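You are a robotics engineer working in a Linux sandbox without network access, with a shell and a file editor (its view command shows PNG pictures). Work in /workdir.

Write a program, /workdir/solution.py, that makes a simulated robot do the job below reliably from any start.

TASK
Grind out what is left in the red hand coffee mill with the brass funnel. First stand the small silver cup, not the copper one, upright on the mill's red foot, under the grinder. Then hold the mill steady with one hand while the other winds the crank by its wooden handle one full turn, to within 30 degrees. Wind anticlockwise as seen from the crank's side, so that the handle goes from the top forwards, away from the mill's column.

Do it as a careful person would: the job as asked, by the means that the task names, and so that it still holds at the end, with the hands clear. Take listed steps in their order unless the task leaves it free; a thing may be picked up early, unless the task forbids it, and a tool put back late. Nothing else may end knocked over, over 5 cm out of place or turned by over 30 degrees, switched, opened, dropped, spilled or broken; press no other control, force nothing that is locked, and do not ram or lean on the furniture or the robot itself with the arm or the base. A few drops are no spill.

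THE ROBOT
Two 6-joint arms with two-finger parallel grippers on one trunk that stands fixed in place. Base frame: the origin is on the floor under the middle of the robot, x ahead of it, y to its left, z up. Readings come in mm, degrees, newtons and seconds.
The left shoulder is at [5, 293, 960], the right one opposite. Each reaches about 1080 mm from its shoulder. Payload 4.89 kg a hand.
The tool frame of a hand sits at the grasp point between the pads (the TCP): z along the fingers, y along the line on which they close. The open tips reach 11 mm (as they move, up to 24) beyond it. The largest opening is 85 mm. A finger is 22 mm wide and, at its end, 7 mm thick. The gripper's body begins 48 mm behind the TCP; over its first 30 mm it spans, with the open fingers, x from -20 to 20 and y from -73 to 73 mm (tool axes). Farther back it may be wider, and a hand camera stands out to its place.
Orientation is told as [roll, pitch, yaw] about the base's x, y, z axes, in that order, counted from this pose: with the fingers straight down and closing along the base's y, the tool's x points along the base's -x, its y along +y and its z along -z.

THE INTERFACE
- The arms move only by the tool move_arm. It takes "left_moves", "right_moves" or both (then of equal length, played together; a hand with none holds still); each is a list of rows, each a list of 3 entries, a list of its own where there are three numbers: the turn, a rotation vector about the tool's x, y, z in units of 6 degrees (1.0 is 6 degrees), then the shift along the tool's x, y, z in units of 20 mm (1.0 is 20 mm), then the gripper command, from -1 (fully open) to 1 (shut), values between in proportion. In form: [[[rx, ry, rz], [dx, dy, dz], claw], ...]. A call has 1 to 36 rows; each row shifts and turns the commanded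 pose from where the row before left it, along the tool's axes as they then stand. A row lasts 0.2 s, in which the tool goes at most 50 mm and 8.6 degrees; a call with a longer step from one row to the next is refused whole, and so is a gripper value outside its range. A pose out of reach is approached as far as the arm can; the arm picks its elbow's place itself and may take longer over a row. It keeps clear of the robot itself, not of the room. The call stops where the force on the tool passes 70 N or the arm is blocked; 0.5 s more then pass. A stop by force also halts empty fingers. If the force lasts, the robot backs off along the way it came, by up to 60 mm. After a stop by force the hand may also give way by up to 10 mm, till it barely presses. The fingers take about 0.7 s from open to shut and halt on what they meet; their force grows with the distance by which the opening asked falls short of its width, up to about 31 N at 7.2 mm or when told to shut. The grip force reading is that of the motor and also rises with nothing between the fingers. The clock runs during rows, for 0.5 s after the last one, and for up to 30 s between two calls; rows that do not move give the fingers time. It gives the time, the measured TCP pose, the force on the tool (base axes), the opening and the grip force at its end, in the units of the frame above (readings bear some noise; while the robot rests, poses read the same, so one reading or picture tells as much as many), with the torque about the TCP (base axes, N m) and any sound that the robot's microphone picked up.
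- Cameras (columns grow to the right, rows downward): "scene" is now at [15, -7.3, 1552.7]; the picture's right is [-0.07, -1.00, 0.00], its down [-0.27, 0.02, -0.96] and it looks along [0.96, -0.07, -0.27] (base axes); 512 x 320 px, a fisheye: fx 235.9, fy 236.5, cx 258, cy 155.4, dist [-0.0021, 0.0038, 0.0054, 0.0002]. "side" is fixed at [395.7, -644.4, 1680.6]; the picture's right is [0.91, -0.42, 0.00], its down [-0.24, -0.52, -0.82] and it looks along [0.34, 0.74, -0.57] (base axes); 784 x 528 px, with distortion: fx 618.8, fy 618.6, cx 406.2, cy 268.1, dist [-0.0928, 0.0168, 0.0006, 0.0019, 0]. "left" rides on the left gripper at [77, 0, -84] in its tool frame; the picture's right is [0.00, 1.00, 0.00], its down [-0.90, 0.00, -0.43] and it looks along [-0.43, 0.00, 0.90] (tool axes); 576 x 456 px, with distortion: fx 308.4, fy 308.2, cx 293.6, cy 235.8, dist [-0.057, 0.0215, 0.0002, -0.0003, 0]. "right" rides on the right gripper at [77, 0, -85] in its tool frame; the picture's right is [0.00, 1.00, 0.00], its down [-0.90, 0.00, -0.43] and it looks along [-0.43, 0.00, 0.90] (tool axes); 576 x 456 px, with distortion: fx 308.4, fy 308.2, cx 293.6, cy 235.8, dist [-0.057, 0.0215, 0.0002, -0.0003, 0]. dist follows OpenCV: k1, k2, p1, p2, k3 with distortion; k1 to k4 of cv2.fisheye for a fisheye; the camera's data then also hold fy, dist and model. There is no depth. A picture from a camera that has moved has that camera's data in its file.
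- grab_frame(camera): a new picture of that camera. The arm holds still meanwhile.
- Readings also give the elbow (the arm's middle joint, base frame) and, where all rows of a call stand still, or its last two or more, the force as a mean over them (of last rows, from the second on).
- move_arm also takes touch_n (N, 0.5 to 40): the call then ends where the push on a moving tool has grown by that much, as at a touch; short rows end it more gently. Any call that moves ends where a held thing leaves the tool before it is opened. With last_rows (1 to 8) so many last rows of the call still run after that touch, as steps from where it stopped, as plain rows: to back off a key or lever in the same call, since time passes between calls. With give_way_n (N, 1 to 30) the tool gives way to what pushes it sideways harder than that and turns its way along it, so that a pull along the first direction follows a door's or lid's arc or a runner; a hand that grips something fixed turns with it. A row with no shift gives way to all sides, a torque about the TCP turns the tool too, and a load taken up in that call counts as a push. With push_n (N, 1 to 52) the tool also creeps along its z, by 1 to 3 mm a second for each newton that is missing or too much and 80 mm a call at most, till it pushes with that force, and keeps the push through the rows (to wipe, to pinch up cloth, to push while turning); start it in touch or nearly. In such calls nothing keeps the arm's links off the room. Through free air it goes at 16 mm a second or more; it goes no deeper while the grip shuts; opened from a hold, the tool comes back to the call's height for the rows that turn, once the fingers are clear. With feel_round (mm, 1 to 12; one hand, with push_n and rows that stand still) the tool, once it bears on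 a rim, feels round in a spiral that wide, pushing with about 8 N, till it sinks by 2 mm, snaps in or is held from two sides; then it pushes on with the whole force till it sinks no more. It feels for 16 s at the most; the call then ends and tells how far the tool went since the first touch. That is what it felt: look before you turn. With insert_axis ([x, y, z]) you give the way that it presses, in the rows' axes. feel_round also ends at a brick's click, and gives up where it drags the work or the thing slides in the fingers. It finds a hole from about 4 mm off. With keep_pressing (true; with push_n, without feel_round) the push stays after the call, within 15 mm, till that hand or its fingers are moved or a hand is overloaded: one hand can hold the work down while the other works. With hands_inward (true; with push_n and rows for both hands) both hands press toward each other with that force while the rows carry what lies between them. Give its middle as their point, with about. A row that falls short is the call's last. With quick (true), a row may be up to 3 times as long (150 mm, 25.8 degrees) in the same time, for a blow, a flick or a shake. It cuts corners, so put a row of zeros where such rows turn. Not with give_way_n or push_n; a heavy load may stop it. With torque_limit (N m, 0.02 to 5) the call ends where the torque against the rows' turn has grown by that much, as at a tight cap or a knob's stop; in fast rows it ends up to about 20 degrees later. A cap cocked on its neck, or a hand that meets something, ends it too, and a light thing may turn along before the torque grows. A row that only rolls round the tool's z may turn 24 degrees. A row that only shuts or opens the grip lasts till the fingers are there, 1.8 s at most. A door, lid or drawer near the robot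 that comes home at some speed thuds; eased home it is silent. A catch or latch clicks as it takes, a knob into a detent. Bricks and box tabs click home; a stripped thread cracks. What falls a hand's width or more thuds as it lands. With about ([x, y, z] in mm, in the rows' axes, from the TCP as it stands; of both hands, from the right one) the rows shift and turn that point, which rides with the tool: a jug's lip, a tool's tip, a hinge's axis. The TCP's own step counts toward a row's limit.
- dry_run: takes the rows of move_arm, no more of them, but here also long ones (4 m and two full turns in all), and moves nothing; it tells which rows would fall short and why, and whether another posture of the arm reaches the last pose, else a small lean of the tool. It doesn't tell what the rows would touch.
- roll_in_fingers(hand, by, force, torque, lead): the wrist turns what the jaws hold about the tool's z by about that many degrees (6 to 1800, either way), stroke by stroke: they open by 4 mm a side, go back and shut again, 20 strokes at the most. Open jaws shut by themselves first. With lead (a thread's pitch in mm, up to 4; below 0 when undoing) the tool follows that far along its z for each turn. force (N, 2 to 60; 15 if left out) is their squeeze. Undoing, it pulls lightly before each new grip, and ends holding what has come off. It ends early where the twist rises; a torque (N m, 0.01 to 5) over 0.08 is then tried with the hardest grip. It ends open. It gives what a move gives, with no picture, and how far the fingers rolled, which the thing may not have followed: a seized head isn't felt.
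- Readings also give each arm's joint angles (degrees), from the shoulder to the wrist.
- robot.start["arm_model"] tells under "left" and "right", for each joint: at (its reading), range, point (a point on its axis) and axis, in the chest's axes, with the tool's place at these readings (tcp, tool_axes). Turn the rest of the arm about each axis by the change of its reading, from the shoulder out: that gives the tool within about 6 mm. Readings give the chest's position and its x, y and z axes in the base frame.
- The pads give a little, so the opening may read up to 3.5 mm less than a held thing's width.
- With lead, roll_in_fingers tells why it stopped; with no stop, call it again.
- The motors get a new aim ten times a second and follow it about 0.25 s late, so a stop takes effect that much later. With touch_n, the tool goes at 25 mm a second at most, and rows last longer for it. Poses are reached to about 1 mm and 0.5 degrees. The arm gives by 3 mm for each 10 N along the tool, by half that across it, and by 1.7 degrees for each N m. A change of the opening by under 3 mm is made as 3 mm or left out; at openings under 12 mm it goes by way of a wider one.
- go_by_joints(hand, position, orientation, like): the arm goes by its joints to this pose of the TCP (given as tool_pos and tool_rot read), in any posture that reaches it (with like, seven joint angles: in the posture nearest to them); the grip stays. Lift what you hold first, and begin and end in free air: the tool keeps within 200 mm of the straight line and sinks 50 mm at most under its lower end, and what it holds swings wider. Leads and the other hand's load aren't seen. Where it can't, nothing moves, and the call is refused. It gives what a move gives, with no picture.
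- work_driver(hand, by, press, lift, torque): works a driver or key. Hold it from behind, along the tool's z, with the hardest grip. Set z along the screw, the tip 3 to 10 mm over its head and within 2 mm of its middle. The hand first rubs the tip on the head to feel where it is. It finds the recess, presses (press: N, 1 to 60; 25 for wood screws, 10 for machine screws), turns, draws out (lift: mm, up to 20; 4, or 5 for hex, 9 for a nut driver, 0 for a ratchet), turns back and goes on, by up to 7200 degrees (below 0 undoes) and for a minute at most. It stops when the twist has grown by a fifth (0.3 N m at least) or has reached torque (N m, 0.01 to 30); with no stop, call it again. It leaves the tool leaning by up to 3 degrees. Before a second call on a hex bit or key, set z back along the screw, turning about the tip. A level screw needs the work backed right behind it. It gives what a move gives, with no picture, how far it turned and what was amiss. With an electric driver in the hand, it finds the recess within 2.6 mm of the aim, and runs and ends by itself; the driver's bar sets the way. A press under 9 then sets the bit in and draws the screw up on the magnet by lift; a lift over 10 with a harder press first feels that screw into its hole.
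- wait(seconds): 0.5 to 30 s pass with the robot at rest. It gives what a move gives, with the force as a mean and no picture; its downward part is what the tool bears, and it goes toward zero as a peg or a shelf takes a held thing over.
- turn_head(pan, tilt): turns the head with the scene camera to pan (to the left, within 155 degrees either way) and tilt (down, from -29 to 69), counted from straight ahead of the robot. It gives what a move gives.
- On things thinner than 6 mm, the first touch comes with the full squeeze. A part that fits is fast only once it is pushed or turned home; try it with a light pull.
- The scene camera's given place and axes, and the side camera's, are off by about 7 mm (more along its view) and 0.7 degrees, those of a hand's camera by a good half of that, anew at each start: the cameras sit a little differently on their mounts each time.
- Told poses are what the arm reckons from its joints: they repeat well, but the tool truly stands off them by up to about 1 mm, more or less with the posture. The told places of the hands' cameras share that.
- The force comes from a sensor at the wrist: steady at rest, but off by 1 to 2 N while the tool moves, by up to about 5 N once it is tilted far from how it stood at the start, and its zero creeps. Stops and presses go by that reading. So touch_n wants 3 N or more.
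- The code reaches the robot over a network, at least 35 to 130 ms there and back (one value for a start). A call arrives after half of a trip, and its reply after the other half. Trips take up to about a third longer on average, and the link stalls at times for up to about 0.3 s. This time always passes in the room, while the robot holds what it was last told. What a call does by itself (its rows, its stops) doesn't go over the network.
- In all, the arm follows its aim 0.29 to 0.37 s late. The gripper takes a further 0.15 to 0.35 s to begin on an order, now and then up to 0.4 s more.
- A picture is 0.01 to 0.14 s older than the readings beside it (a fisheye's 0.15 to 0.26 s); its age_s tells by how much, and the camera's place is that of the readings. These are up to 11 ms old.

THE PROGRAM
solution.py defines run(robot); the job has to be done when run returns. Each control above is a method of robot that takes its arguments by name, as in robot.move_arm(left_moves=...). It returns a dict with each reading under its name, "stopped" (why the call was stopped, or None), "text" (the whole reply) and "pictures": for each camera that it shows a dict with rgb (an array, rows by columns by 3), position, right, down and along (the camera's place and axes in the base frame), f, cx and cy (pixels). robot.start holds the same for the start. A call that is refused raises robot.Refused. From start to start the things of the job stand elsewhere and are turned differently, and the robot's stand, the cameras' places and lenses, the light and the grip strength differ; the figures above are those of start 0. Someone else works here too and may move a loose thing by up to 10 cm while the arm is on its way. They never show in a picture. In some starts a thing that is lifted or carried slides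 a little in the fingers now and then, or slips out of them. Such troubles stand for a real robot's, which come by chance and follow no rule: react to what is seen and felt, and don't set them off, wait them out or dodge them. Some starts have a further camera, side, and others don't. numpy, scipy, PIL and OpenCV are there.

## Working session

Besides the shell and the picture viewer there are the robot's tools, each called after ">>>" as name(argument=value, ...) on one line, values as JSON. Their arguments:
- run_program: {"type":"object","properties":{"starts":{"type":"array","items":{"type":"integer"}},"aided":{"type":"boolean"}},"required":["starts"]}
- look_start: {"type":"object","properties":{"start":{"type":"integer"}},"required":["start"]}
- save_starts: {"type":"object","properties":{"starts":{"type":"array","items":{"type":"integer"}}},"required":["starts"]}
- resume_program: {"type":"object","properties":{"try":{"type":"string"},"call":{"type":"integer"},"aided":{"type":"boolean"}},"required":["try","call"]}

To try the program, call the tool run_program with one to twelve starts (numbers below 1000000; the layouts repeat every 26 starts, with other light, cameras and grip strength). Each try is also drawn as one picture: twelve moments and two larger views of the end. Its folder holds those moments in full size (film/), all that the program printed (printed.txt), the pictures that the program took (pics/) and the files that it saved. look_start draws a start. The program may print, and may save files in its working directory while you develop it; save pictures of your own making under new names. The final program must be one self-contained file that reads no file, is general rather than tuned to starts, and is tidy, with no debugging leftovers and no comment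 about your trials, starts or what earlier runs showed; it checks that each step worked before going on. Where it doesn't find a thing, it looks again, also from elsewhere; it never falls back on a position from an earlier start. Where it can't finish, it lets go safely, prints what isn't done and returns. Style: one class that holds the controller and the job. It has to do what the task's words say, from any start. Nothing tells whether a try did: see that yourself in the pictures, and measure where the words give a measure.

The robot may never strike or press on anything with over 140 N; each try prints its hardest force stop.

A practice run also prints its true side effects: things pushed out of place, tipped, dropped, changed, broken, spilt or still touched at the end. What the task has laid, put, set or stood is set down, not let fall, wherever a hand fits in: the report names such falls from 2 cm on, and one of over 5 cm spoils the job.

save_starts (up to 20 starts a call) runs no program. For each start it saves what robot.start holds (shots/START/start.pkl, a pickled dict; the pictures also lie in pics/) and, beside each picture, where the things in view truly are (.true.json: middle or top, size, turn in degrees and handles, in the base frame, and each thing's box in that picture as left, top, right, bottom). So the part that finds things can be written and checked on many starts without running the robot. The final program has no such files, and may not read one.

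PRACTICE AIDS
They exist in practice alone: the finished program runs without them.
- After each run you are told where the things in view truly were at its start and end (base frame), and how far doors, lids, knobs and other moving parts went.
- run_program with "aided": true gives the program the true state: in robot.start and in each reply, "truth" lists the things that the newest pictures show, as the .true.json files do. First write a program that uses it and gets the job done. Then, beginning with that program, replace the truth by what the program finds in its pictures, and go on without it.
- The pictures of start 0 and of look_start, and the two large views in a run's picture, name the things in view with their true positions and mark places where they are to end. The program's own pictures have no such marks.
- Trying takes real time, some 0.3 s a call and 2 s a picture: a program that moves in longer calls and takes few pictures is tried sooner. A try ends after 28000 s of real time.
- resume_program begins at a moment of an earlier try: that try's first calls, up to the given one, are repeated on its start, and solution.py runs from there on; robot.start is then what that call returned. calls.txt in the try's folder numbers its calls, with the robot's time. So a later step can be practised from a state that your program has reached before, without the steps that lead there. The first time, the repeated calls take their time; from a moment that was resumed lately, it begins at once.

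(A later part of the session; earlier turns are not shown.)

>>> run_program(starts=[1,2,3,4,5,6,7,8,10,11,12,13])

```text
start 1: the program ran to its end; ended at 46 s after 26 calls; force stops 0; side effects: none; picture: runs/009_start1/film.png
truly, at the start (base frame, mm): grounds cup middle [882.0, 42.0, 945.0], turned 52.0 degrees; coffee mill foot top [723.0, -25.0, 929.0], turned -176.0 degrees; coffee mill middle [724.0, -33.0, 1053.0], turned -176.0 degrees; coffee mill crank middle [624.0, -33.0, 1129.0], turned to -0.0 degrees (shut 0.0, open 360.0)
truly, at the end (base frame, mm): grounds cup middle [882.0, 42.0, 945.0], turned 52.0 degrees; coffee mill foot top [723.0, -25.0, 929.0], turned -176.0 degrees; coffee mill middle [724.0, -33.0, 1053.0], turned -176.0 degrees; coffee mill crank middle [624.0, -33.0, 1129.0], turned to -0.0 degrees (shut 0.0, open 360.0); brewer lid middle [844.0, 650.0, 1195.0], turned to -0.0 degrees (shut 0.0, open 95.0); brew button middle [980.0, 605.0, 1219.0], slid to -0.0 (shut 0.0, open 2.0); water pitcher middle [675.0, -417.0, 1010.0], turned -90.0 degrees; brewer power button middle [980.0, 695.0, 1219.0], slid to -0.0 (shut 0.0, open 2.0); copper bean cup middle [670.0, 479.0, 950.0], turned 180.0 degrees
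truly, parts that move: coffee mill crank turns from 0 (shut) to 360 (open) degrees: -0 at the start, -0 to -0 on the way, -0 at the end; fizz button slides from 0 (shut) to 2 (open) mm: -0 at the start, -0 to -0 on the way, -0 at the end; soda maker head slides from 0 (shut) to 41 (open) mm: 0.7 at the start, 0.7 to 0.7 on the way, 0.7 at the end; ice maker lid turns from 0 (shut) to 92 (open) degrees: -0 at the start, -0 to -0 on the way, -0 at the end; ice maker power button slides from 0 (shut) to 2 (open) mm: -0 at the start, -0 to -0 on the way, -0 at the end; brewer lid turns from 0 (shut) to 95 (open) degrees: -0 at the start, -0 to -0 on the way, -0 at the end; brew button slides from 0 (shut) to 2 (open) mm: -0 at the start, -0 to -0 on the way, -0 at the end; brewer power button slides from 0 (shut) to 2 (open) mm: -0 at the start, -0 to -0 on the way, -0 at the end
right -400 110 [-17.  -2.  66.  85.  72. -38.] 8.8 [ 0.5 -0.4  0.1] 0.02
right -200 110 [ -6.  -7.  80. 101.  71.  58.] 12.8 [0.3 0.  0.1] 0.03
right -50 110 [ 36.  17.  51.  91. 115. -44.] 19.1 [-1.6 -0.3  0.3] 0.04
left 150 110 [18. 12. 52. 88. 93.  6.] 28.3 [-1.7  0.1 -0.5] 0.02
left 0 110 [ 31.  29.  26.  76. 102.  28.] 32.1 [ 0.4 -0.2  0.6] 0.03
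left 200 110 [ -1.  -5.  78. 102.  73.  62.] 37.0 [-0.7  0.3  0.6] 0.03
left 400 110 [  -5.  -15.   87.  107.   82. -100.] 41.9 [ 0.2 -0.5  0. ] 0.02
left 600 110 [-36.   3.  58.  71.  62. -70.] 45.7 [ 0.4 -0.3  0.1] 0.04

start 2: the program ran to its end; ended at 44 s after 24 calls; force stops 0; side effects: none; picture: runs/009_start2/film.png
truly, at the start (base frame, mm): grounds cup middle [852.0, 253.0, 945.0], turned -171.0 degrees; coffee mill foot top [832.0, 5.0, 929.0], turned 167.0 degrees; coffee mill middle [830.0, -3.0, 1053.0], turned 167.0 degrees; coffee mill crank middle [735.0, 27.0, 1129.0], turned to -0.0 degrees (shut 0.0, open 360.0)
truly, at the end (base frame, mm): grounds cup middle [852.0, 253.0, 945.0], turned -171.0 degrees; coffee mill foot top [832.0, 5.0, 929.0], turned 167.0 degrees; coffee mill middle [830.0, -3.0, 1053.0], turned 167.0 degrees; coffee mill crank middle [735.0, 27.0, 1129.0], turned to -0.0 degrees (shut 0.0, open 360.0); brewer lid middle [944.0, 550.0, 1195.0], turned to -0.0 degrees (shut 0.0, open 95.0); brew button middle [1080.0, 505.0, 1219.0], slid to -0.0 (shut 0.0, open 2.0); brewer power button middle [1080.0, 595.0, 1219.0], slid to -0.0 (shut 0.0, open 2.0); copper bean cup middle [736.0, 450.0, 950.0], turned 180.0 degrees
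truly, parts that move: coffee mill crank turns from 0 (shut) to 360 (open) degrees: -0 at the start, -0 to -0 on the way, -0 at the end; fizz button slides from 0 (shut) to 2 (open) mm: -0 at the start, -0 to -0 on the way, -0 at the end; soda maker head slides from 0 (shut) to 41 (open) mm: 0.7 at the start, 0.7 to 0.7 on the way, 0.7 at the end; ice maker lid turns from 0 (shut) to 92 (open) degrees: -0 at the start, -0 to -0 on the way, -0 at the end; brewer lid turns from 0 (shut) to 95 (open) degrees: -0 at the start, -0 to -0 on the way, -0 at the end; brew button slides from 0 (shut) to 2 (open) mm: -0 at the start, -0 to -0 on the way, -0 at the end; brewer power button slides from 0 (shut) to 2 (open) mm: -0 at the start, -0 to -0 on the way, -0 at the end
right -400 110 [-13.  10.  53.  85.  74. -35.] 8.9 [ 0.4 -0.5  0.2] 0.02
right -200 110 [ -4.   5.  68. 102.  72.  60.] 12.9 [ 0.1 -0.5  0.3] 0.03
right -50 110 [ 32.  30.  33.  87. 114. -48.] 19.6 [-1.8  0.1  0.3] 0.04
left 150 110 [14. 24. 35. 84. 91.  3.] 29.4 [-0.5 -0.7 -0.2] 0.02
left 0 160 [ 29.  32.  23.  80. 103.  26.] 31.7 [ 0.7 -0.  -1.3] 0.02
left 200 110 [ -2.   6.  67. 102.  72.  61.] 35.7 [-0.4  1.1  1.4] 0.03
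left 400 110 [  -6.   -3.   78.  109.   81. -101.] 40.6 [ 0.5 -0.8 -0.4] 0.02
left 600 110 [-32.  17.  43.  71.  63. -65.] 44.4 [0.1 0.3 0.3] 0.03

start 3: the program ran to its end; ended at 46 s after 23 calls; force stops 0; side effects: none; picture: runs/009_start3/film.png
truly, at the start (base frame, mm): grounds cup middle [800.0, 300.0, 945.0], turned 118.0 degrees; coffee mill foot top [848.0, -6.0, 929.0], turned -168.0 degrees; coffee mill middle [850.0, -14.0, 1053.0], turned -168.0 degrees; coffee mill crank middle [751.0, -26.0, 1129.0], turned to -0.0 degrees (shut 0.0, open 360.0)
truly, at the end (base frame, mm): grounds cup middle [800.0, 300.0, 945.0], turned 118.0 degrees; coffee mill foot top [848.0, -6.0, 929.0], turned -168.0 degrees; coffee mill middle [850.0, -14.0, 1053.0], turned -168.0 degrees; coffee mill crank middle [751.0, -26.0, 1129.0], turned to -0.0 degrees (shut 0.0, open 360.0); brewer lid middle [994.0, 600.0, 1195.0], turned to -0.0 degrees (shut 0.0, open 95.0); brew button middle [1130.0, 555.0, 1219.0], slid to -0.0 (shut 0.0, open 2.0); brewer power button middle [1130.0, 645.0, 1219.0], slid to -0.0 (shut 0.0, open 2.0); copper bean cup middle [820.0, 541.0, 950.0], turned 180.0 degrees
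truly, parts that move: coffee mill crank turns from 0 (shut) to 360 (open) degrees: -0 at the start, -0 to -0 on the way, -0 at the end; fizz button slides from 0 (shut) to 2 (open) mm: -0 at the start, -0 to -0 on the way, -0 at the end; soda maker head slides from 0 (shut) to 41 (open) mm: 0.7 at the start, 0.7 to 0.7 on the way, 0.7 at the end; ice maker lid turns from 0 (shut) to 92 (open) degrees: -0 at the start, -0 to -0 on the way, -0 at the end; ice maker power button slides from 0 (shut) to 2 (open) mm: -0 at the start, -0 to -0 on the way, -0 at the end; brewer lid turns from 0 (shut) to 95 (open) degrees: -0 at the start, -0 to -0 on the way, -0 at the end; brew button slides from 0 (shut) to 2 (open) mm: -0 at the start, -0 to -0 on the way, -0 at the end; brewer power button slides from 0 (shut) to 2 (open) mm: -0 at the start, -0 to -0 on the way, -0 at the end
right -400 110 [-11.  22.  37.  82.  75. -32.] 10.1 [-0.6  0.2  0.5] 0.02
right -200 110 [ -3.  15.  56. 100.  73.  62.] 14.5 [-0.3  0.6  0.4] 0.03
right -50 160 [ 32.  33.  29.  89. 116. -48.] 21.4 [-0.5 -0.1  0.4] 0.03
left 150 160 [13. 27. 32. 87. 91.  3.] 31.5 [-0.4 -1.2  0.1] 0.02
left 0 220 [ 29.  31.  25.  86. 104.  23.] 33.8 [ 0.5 -0.1 -0.1] 0.02
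left 200 110 [-2. 18. 51. 98. 72. 60.] 38.2 [-0.9  0.3  0. ] 0.03
left 400 110 [  -5.    8.   66.  109.   81. -101.] 43.3 [0.5 0.2 0.1] 0.02
left 600 160 [-31.  22.  36.  73.  61. -60.] 46.3 [ 0.5 -0.2 -0.4] 0.02

start 4: the program ran to its end; ended at 44 s after 23 calls; force stops 0; side effects: none; picture: runs/009_start4/film.png
truly, at the start (base frame, mm): grounds cup middle [717.0, -540.0, 945.0], turned -28.0 degrees; coffee mill foot top [768.0, -762.0, 929.0], turned 126.0 degrees; coffee mill middle [762.0, -767.0, 1053.0], turned 126.0 degrees; coffee mill crank middle [710.0, -682.0, 1129.0], turned to -0.0 degrees (shut 0.0, open 360.0)
truly, at the end (base frame, mm): grounds cup middle [717.0, -540.0, 945.0], turned -28.0 degrees; coffee mill foot top [768.0, -762.0, 929.0], turned 126.0 degrees; coffee mill middle [762.0, -767.0, 1053.0], turned 126.0 degrees; coffee mill crank middle [710.0, -682.0, 1129.0], turned to -0.0 degrees (shut 0.0, open 360.0); copper bean cup middle [939.0, -291.0, 950.0], turned 135.0 degrees
truly, parts that move: coffee mill crank turns from 0 (shut) to 360 (open) degrees: -0 at the start, -0 to -0 on the way, -0 at the end; fizz button slides from 0 (shut) to 2 (open) mm: -0 at the start, -0 to -0 on the way, -0 at the end; soda maker head slides from 0 (shut) to 41 (open) mm: 0.7 at the start, 0.7 to 0.7 on the way, 0.7 at the end; ice maker lid turns from 0 (shut) to 92 (open) degrees: -0 at the start, -0 to -0 on the way, -0 at the end; ice maker power button slides from 0 (shut) to 2 (open) mm: -0 at the start, -0 to -0 on the way, -0 at the end
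right -400 110 [-86.  -8.  69.  73.  66. -64.] 14.9 [ 0.1 -1.   0.5] 0.08
right -200 110 [-78. -19.  85.  83.  60.  31.] 19.2 [0.9 0.7 0.5] 0.03
right -50 110 [-20.  -7.  79.  98. 111. -55.] 26.5 [0.2 0.4 0. ] 0.03
right 150 110 [-13.  13.  49.  81. 106.  40.] 31.1 [ 0.1 -0.5  0.6] 0.03
right 0 110 [-29.  -1.  66.  88.  97.  15.] 34.6 [-0.2  0.4 -0. ] 0.03
right 200 110 [  2.  30.  29.  67. 123. -14.] 39.1 [0.5 0.5 0.6] 0.03
right 400 110 [  8.  27.  37.  83. 121. 145.] 44.2 [-0.7 -0.5  0.4] 0.02
no left 600

start 5: the program ran to its end; ended at 47 s after 23 calls; force stops 0; side effects: none; picture: runs/009_start5/film.png
truly, at the start (base frame, mm): grounds cup middle [779.0, -612.0, 945.0], turned 77.0 degrees; coffee mill foot top [532.0, -893.0, 929.0], turned 71.0 degrees; coffee mill middle [525.0, -891.0, 1053.0], turned 71.0 degrees; coffee mill crank middle [564.0, -799.0, 1129.0], turned to -0.0 degrees (shut 0.0, open 360.0)
truly, at the end (base frame, mm): grounds cup middle [779.0, -612.0, 945.0], turned 77.0 degrees; coffee mill foot top [532.0, -893.0, 929.0], turned 71.0 degrees; coffee mill middle [525.0, -891.0, 1053.0], turned 71.0 degrees; coffee mill crank middle [564.0, -799.0, 1129.0], turned to -0.0 degrees (shut 0.0, open 360.0); waffle iron dial middle [603.0, 448.0, 955.0], turned to 0.0 degrees (shut 0.0, open 90.0)
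truly, parts that move: coffee mill crank turns from 0 (shut) to 360 (open) degrees: -0 at the start, -0 to -0 on the way, -0 at the end; waffle iron dial turns from 0 (shut) to 90 (open) degrees: 0 at the start, 0 to 0 on the way, 0 at the end; fizz button slides from 0 (shut) to 2 (open) mm: -0 at the start, -0 to -0 on the way, -0 at the end; soda maker head slides from 0 (shut) to 41 (open) mm: 0.7 at the start, 0.7 to 0.7 on the way, 0.7 at the end; ice maker lid turns from 0 (shut) to 92 (open) degrees: -0 at the start, -0 to -0 on the way, -0 at the end; ice maker power button slides from 0 (shut) to 2 (open) mm: -0 at the start, -0 to -0 on the way, -0 at the end
right -400 110 [-107.   14.   43.   58.   63.  -88.] 16.3 [ 0.7 -0.4  0.3] 0.07
right -200 110 [-106.   -3.   68.   64.   56.   -3.] 20.8 [-0.2 -0.1  0.6] 0.03
right -50 110 [-63. -25.  93. 101.  88. -94.] 27.9 [0.5 0.4 0. ] 0.03
right 150 110 [-43. -10.  74.  88.  95.  10.] 32.8 [-0.2  0.7 -0.4] 0.03
right 0 110 [-67. -13.  76.  86.  81. -21.] 36.4 [ 0.7 -0.2  0.2] 0.02
right 200 110 [-19.  -5.  76.  91. 117. -38.] 41.4 [ 0.4 -0.   0.9] 0.03
right 400 110 [-11.  -8.  81. 101. 113. 124.] 46.6 [-0.5  0.1 -0.6] 0.02
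no left 600

start 6: the program ran to its end; ended at 48 s after 26 calls; force stops 0; side effects: none; picture: runs/009_start6/film.png
truly, at the start (base frame, mm): grounds cup middle [658.0, 72.0, 945.0], turned -84.0 degrees; coffee mill foot top [833.0, -29.0, 929.0], turned 173.0 degrees; coffee mill middle [832.0, -37.0, 1053.0], turned 173.0 degrees; coffee mill crank middle [734.0, -18.0, 1129.0], turned to -0.0 degrees (shut 0.0, open 360.0)
truly, at the end (base frame, mm): grounds cup middle [658.0, 72.0, 945.0], turned -84.0 degrees; coffee mill foot top [833.0, -29.0, 929.0], turned 173.0 degrees; coffee mill middle [832.0, -37.0, 1053.0], turned 173.0 degrees; coffee mill crank middle [734.0, -18.0, 1129.0], turned to -0.0 degrees (shut 0.0, open 360.0); brewer lid middle [844.0, 650.0, 1195.0], turned to -0.0 degrees (shut 0.0, open 95.0); water pitcher middle [675.0, -417.0, 1010.0], turned -90.0 degrees; brew button middle [980.0, 605.0, 1219.0], slid to -0.0 (shut 0.0, open 2.0); copper bean cup middle [670.0, 502.0, 950.0], turned 180.0 degrees
truly, parts that move: coffee mill crank turns from 0 (shut) to 360 (open) degrees: -0 at the start, -0 to -0 on the way, -0 at the end; fizz button slides from 0 (shut) to 2 (open) mm: -0 at the start, -0 to -0 on the way, -0 at the end; soda maker head slides from 0 (shut) to 41 (open) mm: 0.7 at the start, 0.7 to 0.7 on the way, 0.7 at the end; ice maker lid turns from 0 (shut) to 92 (open) degrees: -0 at the start, -0 to -0 on the way, -0 at the end; ice maker power button slides from 0 (shut) to 2 (open) mm: -0 at the start, -0 to -0 on the way, -0 at the end; brewer lid turns from 0 (shut) to 95 (open) degrees: -0 at the start, -0 to -0 on the way, -0 at the end; brew button slides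 from 0 (shut) to 2 (open) mm: -0 at the start, -0 to -0 on the way, -0 at the end
right -400 110 [-19.  -4.  68.  84.  72. -41.] 8.9 [ 0.6 -0.4  0.7] 0.02
right -200 110 [-8. -9. 81. 99. 70. 56.] 13.1 [0.3 0.3 0.2] 0.02
right -50 110 [ 36.  14.  56.  92. 115. -45.] 19.6 [-0.8  0.4  0.9] 0.04
left 150 110 [19. 10. 54. 88. 94.  9.] 29.2 [ 0.5 -0.  -0.5] 0.02
left 0 110 [ 33.  29.  27.  76. 103.  30.] 33.3 [-0.7  0.2  0.8] 0.03
left 200 110 [  1.  -7.  80. 103.  74.  64.] 38.5 [ 0.5  0.2 -0.1] 0.03
left 400 110 [ -4. -17.  89. 107.  83. -99.] 43.5 [0.2 0.3 0.8] 0.02
left 600 110 [-37.  -0.  62.  71.  62. -70.] 47.5 [-0.3 -0.2  0.4] 0.03

start 7: the program ran to its end; ended at 45 s after 25 calls; force stops 0; side effects: none; picture: runs/009_start7/film.png
truly, at the start (base frame, mm): grounds cup middle [709.0, 168.0, 945.0], turned 113.0 degrees; coffee mill foot top [810.0, -151.0, 929.0], turned 164.0 degrees; coffee mill middle [808.0, -158.0, 1053.0], turned 164.0 degrees; coffee mill crank middle [714.0, -124.0, 1129.0], turned to -0.0 degrees (shut 0.0, open 360.0)
truly, at the end (base frame, mm): grounds cup middle [709.0, 168.0, 945.0], turned 113.0 degrees; coffee mill foot top [810.0, -151.0, 929.0], turned 164.0 degrees; coffee mill middle [808.0, -158.0, 1053.0], turned 164.0 degrees; coffee mill crank middle [714.0, -124.0, 1129.0], turned to -0.0 degrees (shut 0.0, open 360.0); brewer lid middle [844.0, 450.0, 1195.0], turned to -0.0 degrees (shut 0.0, open 95.0); brew button middle [980.0, 405.0, 1219.0], slid to -0.0 (shut 0.0, open 2.0); brewer power button middle [980.0, 495.0, 1219.0], slid to -0.0 (shut 0.0, open 2.0); copper bean cup middle [670.0, 298.0, 950.0], turned 180.0 degrees
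truly, parts that move: coffee mill crank turns from 0 (shut) to 360 (open) degrees: -0 at the start, -0 to -0 on the way, -0 at the end; fizz button slides from 0 (shut) to 2 (open) mm: -0 at the start, -0 to -0 on the way, -0 at the end; soda maker head slides from 0 (shut) to 41 (open) mm: 0.7 at the start, 0.7 to 0.7 on the way, 0.7 at the end; ice maker lid turns from 0 (shut) to 92 (open) degrees: -0 at the start, -0 to -0 on the way, -0 at the end; ice maker power button slides from 0 (shut) to 2 (open) mm: -0 at the start, -0 to -0 on the way, -0 at the end; brewer lid turns from 0 (shut) to 95 (open) degrees: -0 at the start, -0 to -0 on the way, -0 at the end; brew button slides from 0 (shut) to 2 (open) mm: -0 at the start, -0 to -0 on the way, -0 at the end; brewer power button slides from 0 (shut) to 2 (open) mm: -0 at the start, -0 to -0 on the way, -0 at the end
right -400 110 [-34.  -2.  64.  78.  67. -55.] 8.4 [-0.9 -0.2  0.7] 0.02
right -200 110 [-25. -11.  81.  91.  63.  40.] 12.3 [-0.1 -0.2  0.1] 0.03
right -50 110 [ 24.   2.  71.  99. 110. -55.] 19.1 [ 0.3 -1.  -1.4] 0.04
right 150 110 [ 30.  24.  34.  77. 106.  39.] 23.5 [ 0.5  0.3 -0.4] 0.03
right 0 110 [16.  8. 56. 88. 97. 16.] 26.9 [-0.9 -0.9  0.8] 0.02
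left 200 110 [ 16.   2.  72. 107.  81.  76.] 34.7 [ 0.5  0.5 -1.8] 0.02
left 400 110 [ 15.  -8.  82. 110.  93. -84.] 39.6 [0.8 0.6 0.1] 0.03
left 600 110 [-22.  -2.  65.  80.  65. -54.] 44.9 [-1.   0.5 -0.3] 0.03

start 8: the program ran to its end; ended at 49 s after 24 calls; force stops 0; side effects: none; picture: runs/009_start8/film.png
truly, at the start (base frame, mm): grounds cup middle [757.0, 306.0, 945.0], turned -89.0 degrees; coffee mill foot top [748.0, -95.0, 929.0], turned -141.0 degrees; coffee mill middle [753.0, -101.0, 1053.0], turned -141.0 degrees; coffee mill crank middle [671.0, -158.0, 1129.0], turned to -0.0 degrees (shut 0.0, open 360.0)
truly, at the end (base frame, mm): grounds cup middle [757.0, 306.0, 945.0], turned -89.0 degrees; coffee mill foot top [748.0, -95.0, 929.0], turned -141.0 degrees; coffee mill middle [753.0, -101.0, 1053.0], turned -141.0 degrees; coffee mill crank middle [671.0, -158.0, 1129.0], turned to -0.0 degrees (shut 0.0, open 360.0); brewer lid middle [894.0, 550.0, 1195.0], turned to -0.0 degrees (shut 0.0, open 95.0); brew button middle [1030.0, 505.0, 1219.0], slid to -0.0 (shut 0.0, open 2.0); brewer power button middle [1030.0, 595.0, 1219.0], slid to -0.0 (shut 0.0, open 2.0); copper bean cup middle [767.0, 450.0, 950.0], turned 180.0 degrees
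truly, parts that move: coffee mill crank turns from 0 (shut) to 360 (open) degrees: -0 at the start, -0 to -0 on the way, -0 at the end; fizz button slides from 0 (shut) to 2 (open) mm: -0 at the start, -0 to -0 on the way, -0 at the end; soda maker head slides from 0 (shut) to 41 (open) mm: 0.7 at the start, 0.7 to 0.7 on the way, 0.7 at the end; ice maker lid turns from 0 (shut) to 92 (open) degrees: -0 at the start, -0 to -0 on the way, -0 at the end; ice maker power button slides from 0 (shut) to 2 (open) mm: -0 at the start, -0 to -0 on the way, -0 at the end; brewer lid turns from 0 (shut) to 95 (open) degrees: -0 at the start, -0 to -0 on the way, -0 at the end; brew button slides from 0 (shut) to 2 (open) mm: -0 at the start, -0 to -0 on the way, -0 at the end; brewer power button slides from 0 (shut) to 2 (open) mm: -0 at the start, -0 to -0 on the way, -0 at the end
right -400 110 [-23.   5.  59.  82.  70. -45.] 9.3 [-0.   1.4  0.9] 0.02
right -200 110 [-14.  -3.  75.  98.  67.  51.] 13.4 [-0.6  0.6 -0.8] 0.02
right -50 110 [ 28.  14.  56.  96. 112. -52.] 20.2 [-0.7 -0.3  0.3] 0.04
right 150 220 [ 40.  24.  35.  82. 113.  43.] 23.6 [ 0.7  0.3 -0.1] 0.02
left 0 220 [ 41.  27.  32.  84. 110.  36.] 34.0 [-0.2 -0.2 -0.6] 0.02
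left 200 110 [  7.   4.  69. 105.  77.  69.] 38.4 [0.6 1.  0.9] 0.03
left 400 110 [  5.  -5.  80. 110.  87. -92.] 43.4 [ 0.  -0.9 -0.3] 0.02
left 600 110 [-26.   7.  56.  77.  64. -59.] 48.7 [0.1 0.1 1.1] 0.03

start 10: the program ran to its end; ended at 42 s after 21 calls; force stops 0; side effects: none; picture: runs/009_start10/film.png
truly, at the start (base frame, mm): grounds cup middle [1009.0, -25.0, 945.0], turned 157.0 degrees; coffee mill foot top [800.0, -269.0, 929.0], turned 171.0 degrees; coffee mill middle [799.0, -276.0, 1053.0], turned 171.0 degrees; coffee mill crank middle [702.0, -253.0, 1129.0], turned to -0.0 degrees (shut 0.0, open 360.0)
truly, at the end (base frame, mm): grounds cup middle [1009.0, -25.0, 945.0], turned 157.0 degrees; coffee mill foot top [800.0, -269.0, 929.0], turned 171.0 degrees; coffee mill middle [799.0, -276.0, 1053.0], turned 171.0 degrees; coffee mill crank middle [702.0, -253.0, 1129.0], turned to -0.0 degrees (shut 0.0, open 360.0); fizz button middle [612.0, -569.0, 1254.0], slid to -0.0 (shut 0.0, open 2.0); soda maker head middle [620.0, -575.0, 1226.0], slid to 0.7 (shut 0.0, open 41.0); water pitcher middle [394.0, -560.0, 1010.0], turned -135.0 degrees; carbonating bottle middle [612.0, -569.0, 1045.0], turned -135.0 degrees; ice maker lid middle [464.0, -755.0, 1170.0], turned to -0.0 degrees (shut 0.0, open 92.0); ice maker power button middle [393.0, -688.0, 1019.0], slid to -0.0 (shut 0.0, open 2.0)
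truly, parts that move: coffee mill crank turns from 0 (shut) to 360 (open) degrees: -0 at the start, -0 to -0 on the way, -0 at the end; fizz button slides from 0 (shut) to 2 (open) mm: -0 at the start, -0 to -0 on the way, -0 at the end; soda maker head slides from 0 (shut) to 41 (open) mm: 0.7 at the start, 0.7 to 0.7 on the way, 0.7 at the end; ice maker lid turns from 0 (shut) to 92 (open) degrees: -0 at the start, -0 to -0 on the way, -0 at the end; ice maker power button slides from 0 (shut) to 2 (open) mm: -0 at the start, -0 to -0 on the way, -0 at the end
right -400 110 [-19. -26.  85.  86.  90.   1.] 9.5 [-0.1 -0.5  0.5] 0.02
right -200 110 [  1. -19.  90. 103.  98. 102.] 14.5 [ 0.3 -0.   0.1] 0.03
right -50 160 [ 31.  36.  17.  54. 126.   0.] 19.3 [-0.9  1.  -0.5] 0.03
left 150 220 [ 16.  32.  24.  83.  72. -32.] 30.7 [ 0.5 -0.3 -2.6] 0.02
left 0 220 [ 29.  25.  35.  91.  82. -13.] 33.1 [0.4 0.1 0.1] 0.01
left 200 220 [ 3. 32. 31. 81. 53. 26.] 36.7 [ 0.4 -0.5  1.6] 0.02
left 400 160 [   2.   38.   21.   87.   62. -129.] 41.6 [-0.3 -0.6 -0.5] 0.02
no left 600

start 11: the program ran to its end; ended at 49 s after 26 calls; force stops 0; side effects: none; picture: runs/009_start11/film.png
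truly, at the start (base frame, mm): grounds cup middle [843.0, 51.0, 945.0], turned -8.0 degrees; coffee mill foot top [720.0, -266.0, 929.0], turned -176.0 degrees; coffee mill middle [720.0, -274.0, 1053.0], turned -176.0 degrees; coffee mill crank middle [621.0, -274.0, 1129.0], turned to -0.0 degrees (shut 0.0, open 360.0)
truly, at the end (base frame, mm): grounds cup middle [843.0, 51.0, 945.0], turned -8.0 degrees; coffee mill foot top [720.0, -266.0, 929.0], turned -176.0 degrees; coffee mill middle [720.0, -274.0, 1053.0], turned -176.0 degrees; coffee mill crank middle [621.0, -274.0, 1129.0], turned to -0.0 degrees (shut 0.0, open 360.0); brewer lid middle [894.0, 550.0, 1195.0], turned to -0.0 degrees (shut 0.0, open 95.0)
truly, parts that move: coffee mill crank turns from 0 (shut) to 360 (open) degrees: -0 at the start, -0 to -0 on the way, -0 at the end; ice maker lid turns from 0 (shut) to 92 (open) degrees: -0 at the start, -0 to -0 on the way, -0 at the end; fizz button slides from 0 (shut) to 2 (open) mm: -0 at the start, -0 to -0 on the way, -0 at the end; soda maker head slides from 0 (shut) to 41 (open) mm: 0.7 at the start, 0.7 to 0.7 on the way, 0.7 at the end; ice maker power button slides from 0 (shut) to 2 (open) mm: -0 at the start, -0 to -0 on the way, -0 at the end; brewer lid turns from 0 (shut) to 95 (open) degrees: -0 at the start, -0 to -0 on the way, -0 at the end
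right -400 110 [-41.  11.  50.  72.  66. -64.] 10.0 [-0.6  0.   2.4] 0.02
right -200 110 [-35.  -2.  71.  85.  60.  28.] 14.2 [-1.   0.3  0.1] 0.03
right -50 110 [ 10.  -2.  75. 104. 103. -69.] 21.1 [-0.7  0.2  1.1] 0.04
right 150 110 [ 19.  17.  45.  83. 102.  27.] 25.8 [-0.2 -0.5  0.6] 0.02
right 0 110 [ 3.  7. 58. 89. 91.  3.] 29.1 [-0.6 -0.2  0.7] 0.02
left 200 110 [ 26.  15.  57. 106.  87.  86.] 38.2 [ 0.6 -0.1 -0.2] 0.04
left 400 110 [ 27.   5.  70. 109. 100. -74.] 43.2 [-0.5  0.1  0.3] 0.02
left 600 110 [ -7.   2.  63.  88.  70. -39.] 48.5 [ 0.7 -1.1  0.3] 0.03

start 12: the program ran to its end; ended at 50 s after 24 calls; force stops 0; side effects: none; picture: runs/009_start12/film.png
truly, at the start (base frame, mm): grounds cup middle [698.0, 244.0, 945.0], turned 152.0 degrees; coffee mill foot top [763.0, -95.0, 929.0], turned 180.0 degrees; coffee mill middle [763.0, -103.0, 1053.0], turned 180.0 degrees; coffee mill crank middle [664.0, -95.0, 1129.0], turned to -0.0 degrees (shut 0.0, open 360.0)
truly, at the end (base frame, mm): grounds cup middle [698.0, 244.0, 945.0], turned 152.0 degrees; coffee mill foot top [763.0, -95.0, 929.0], turned 180.0 degrees; coffee mill middle [763.0, -103.0, 1053.0], turned 180.0 degrees; coffee mill crank middle [664.0, -95.0, 1129.0], turned to -0.0 degrees (shut 0.0, open 360.0); brewer lid middle [894.0, 550.0, 1195.0], turned to -0.0 degrees (shut 0.0, open 95.0); brew button middle [1030.0, 505.0, 1219.0], slid to -0.0 (shut 0.0, open 2.0)
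truly, parts that move: coffee mill crank turns from 0 (shut) to 360 (open) degrees: -0 at the start, -0 to -0 on the way, -0 at the end; fizz button slides from 0 (shut) to 2 (open) mm: -0 at the start, -0 to -0 on the way, -0 at the end; soda maker head slides from 0 (shut) to 41 (open) mm: 0.7 at the start, 0.7 to 0.7 on the way, 0.7 at the end; ice maker lid turns from 0 (shut) to 92 (open) degrees: -0 at the start, -0 to -0 on the way, -0 at the end; ice maker power button slides from 0 (shut) to 2 (open) mm: -0 at the start, -0 to -0 on the way, -0 at the end; brewer lid turns from 0 (shut) to 95 (open) degrees: -0 at the start, -0 to -0 on the way, -0 at the end; brew button slides from 0 (shut) to 2 (open) mm: -0 at the start, -0 to -0 on the way, -0 at the end
right -400 110 [-23.   2.  62.  82.  70. -45.] 9.2 [0.3 0.5 0.3] 0.02
right -200 110 [-14.  -5.  77.  98.  67.  50.] 13.4 [ 0.1  0.4 -0.4] 0.03
right -50 110 [ 29.  13.  58.  96. 112. -51.] 20.1 [-0.2 -0.7 -0.3] 0.04
right 150 160 [ 37.  33.  20.  73. 110.  43.] 23.7 [0.  0.3 0.2] 0.02
left 0 160 [ 38.  34.  18.  75. 107.  34.] 34.7 [-0.8 -0.6  1.2] 0.02
left 200 110 [  7.   0.  73. 105.  77.  69.] 39.2 [ 0.1 -0.3 -0.1] 0.03
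left 400 110 [  4.  -9.  83. 110.  87. -92.] 44.2 [ 0.4 -0.2  0. ] 0.02
left 600 110 [-29.   3.  60.  76.  63. -61.] 49.6 [ 0.4  0.2 -0.6] 0.04

start 13: the program ran to its end; ended at 48 s after 24 calls; force stops 0; side effects: none; picture: runs/009_start13/film.png
truly, at the start (base frame, mm): grounds cup middle [799.0, 233.0, 945.0], turned -46.0 degrees; coffee mill foot top [830.0, -68.0, 929.0], turned -123.0 degrees; coffee mill middle [836.0, -72.0, 1053.0], turned -123.0 degrees; coffee mill crank middle [776.0, -152.0, 1129.0], turned to -0.0 degrees (shut 0.0, open 360.0)
truly, at the end (base frame, mm): grounds cup middle [799.0, 233.0, 945.0], turned -46.0 degrees; coffee mill foot top [830.0, -68.0, 929.0], turned -123.0 degrees; coffee mill middle [836.0, -72.0, 1053.0], turned -123.0 degrees; coffee mill crank middle [776.0, -152.0, 1129.0], turned to -0.0 degrees (shut 0.0, open 360.0); brewer lid middle [944.0, 650.0, 1195.0], turned to -0.0 degrees (shut 0.0, open 95.0); brew button middle [1080.0, 605.0, 1219.0], slid to -0.0 (shut 0.0, open 2.0)
truly, parts that move: coffee mill crank turns from 0 (shut) to 360 (open) degrees: -0 at the start, -0 to -0 on the way, -0 at the end; fizz button slides from 0 (shut) to 2 (open) mm: -0 at the start, -0 to -0 on the way, -0 at the end; soda maker head slides from 0 (shut) to 41 (open) mm: 0.7 at the start, 0.7 to 0.7 on the way, 0.7 at the end; ice maker lid turns from 0 (shut) to 92 (open) degrees: -0 at the start, -0 to -0 on the way, -0 at the end; ice maker power button slides from 0 (shut) to 2 (open) mm: -0 at the start, -0 to -0 on the way, -0 at the end; brewer lid turns from 0 (shut) to 95 (open) degrees: -0 at the start, -0 to -0 on the way, -0 at the end; brew button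 slides from 0 (shut) to 2 (open) mm: -0 at the start, -0 to -0 on the way, -0 at the end
right -400 110 [-18.  14.  48.  82.  72. -40.] 10.0 [ 0.5  0.1 -0.3] 0.02
right -200 110 [-9.  6. 66. 99. 69. 54.] 14.3 [-0.8 -0.1 -0.1] 0.02
right -50 110 [ 27.  25.  41.  92. 111. -53.] 21.3 [-0.3  0.2  0. ] 0.05
left 150 110 [19. 34. 19. 78. 94.  8.] 31.7 [ 0.   0.2 -0.4] 0.02
left 0 220 [ 36.  31.  25.  83. 108.  32.] 34.4 [0.3 0.4 0.6] 0.02
left 200 110 [  4.  10.  62. 103.  75.  67.] 38.7 [-0.8  1.4  0.5] 0.03
left 400 110 [  1.   0.  75. 110.  86. -95.] 43.9 [ 0.2 -0.4 -0.4] 0.02
left 600 110 [-27.  15.  45.  75.  64. -58.] 48.0 [0.2 0.1 0. ] 0.04
```

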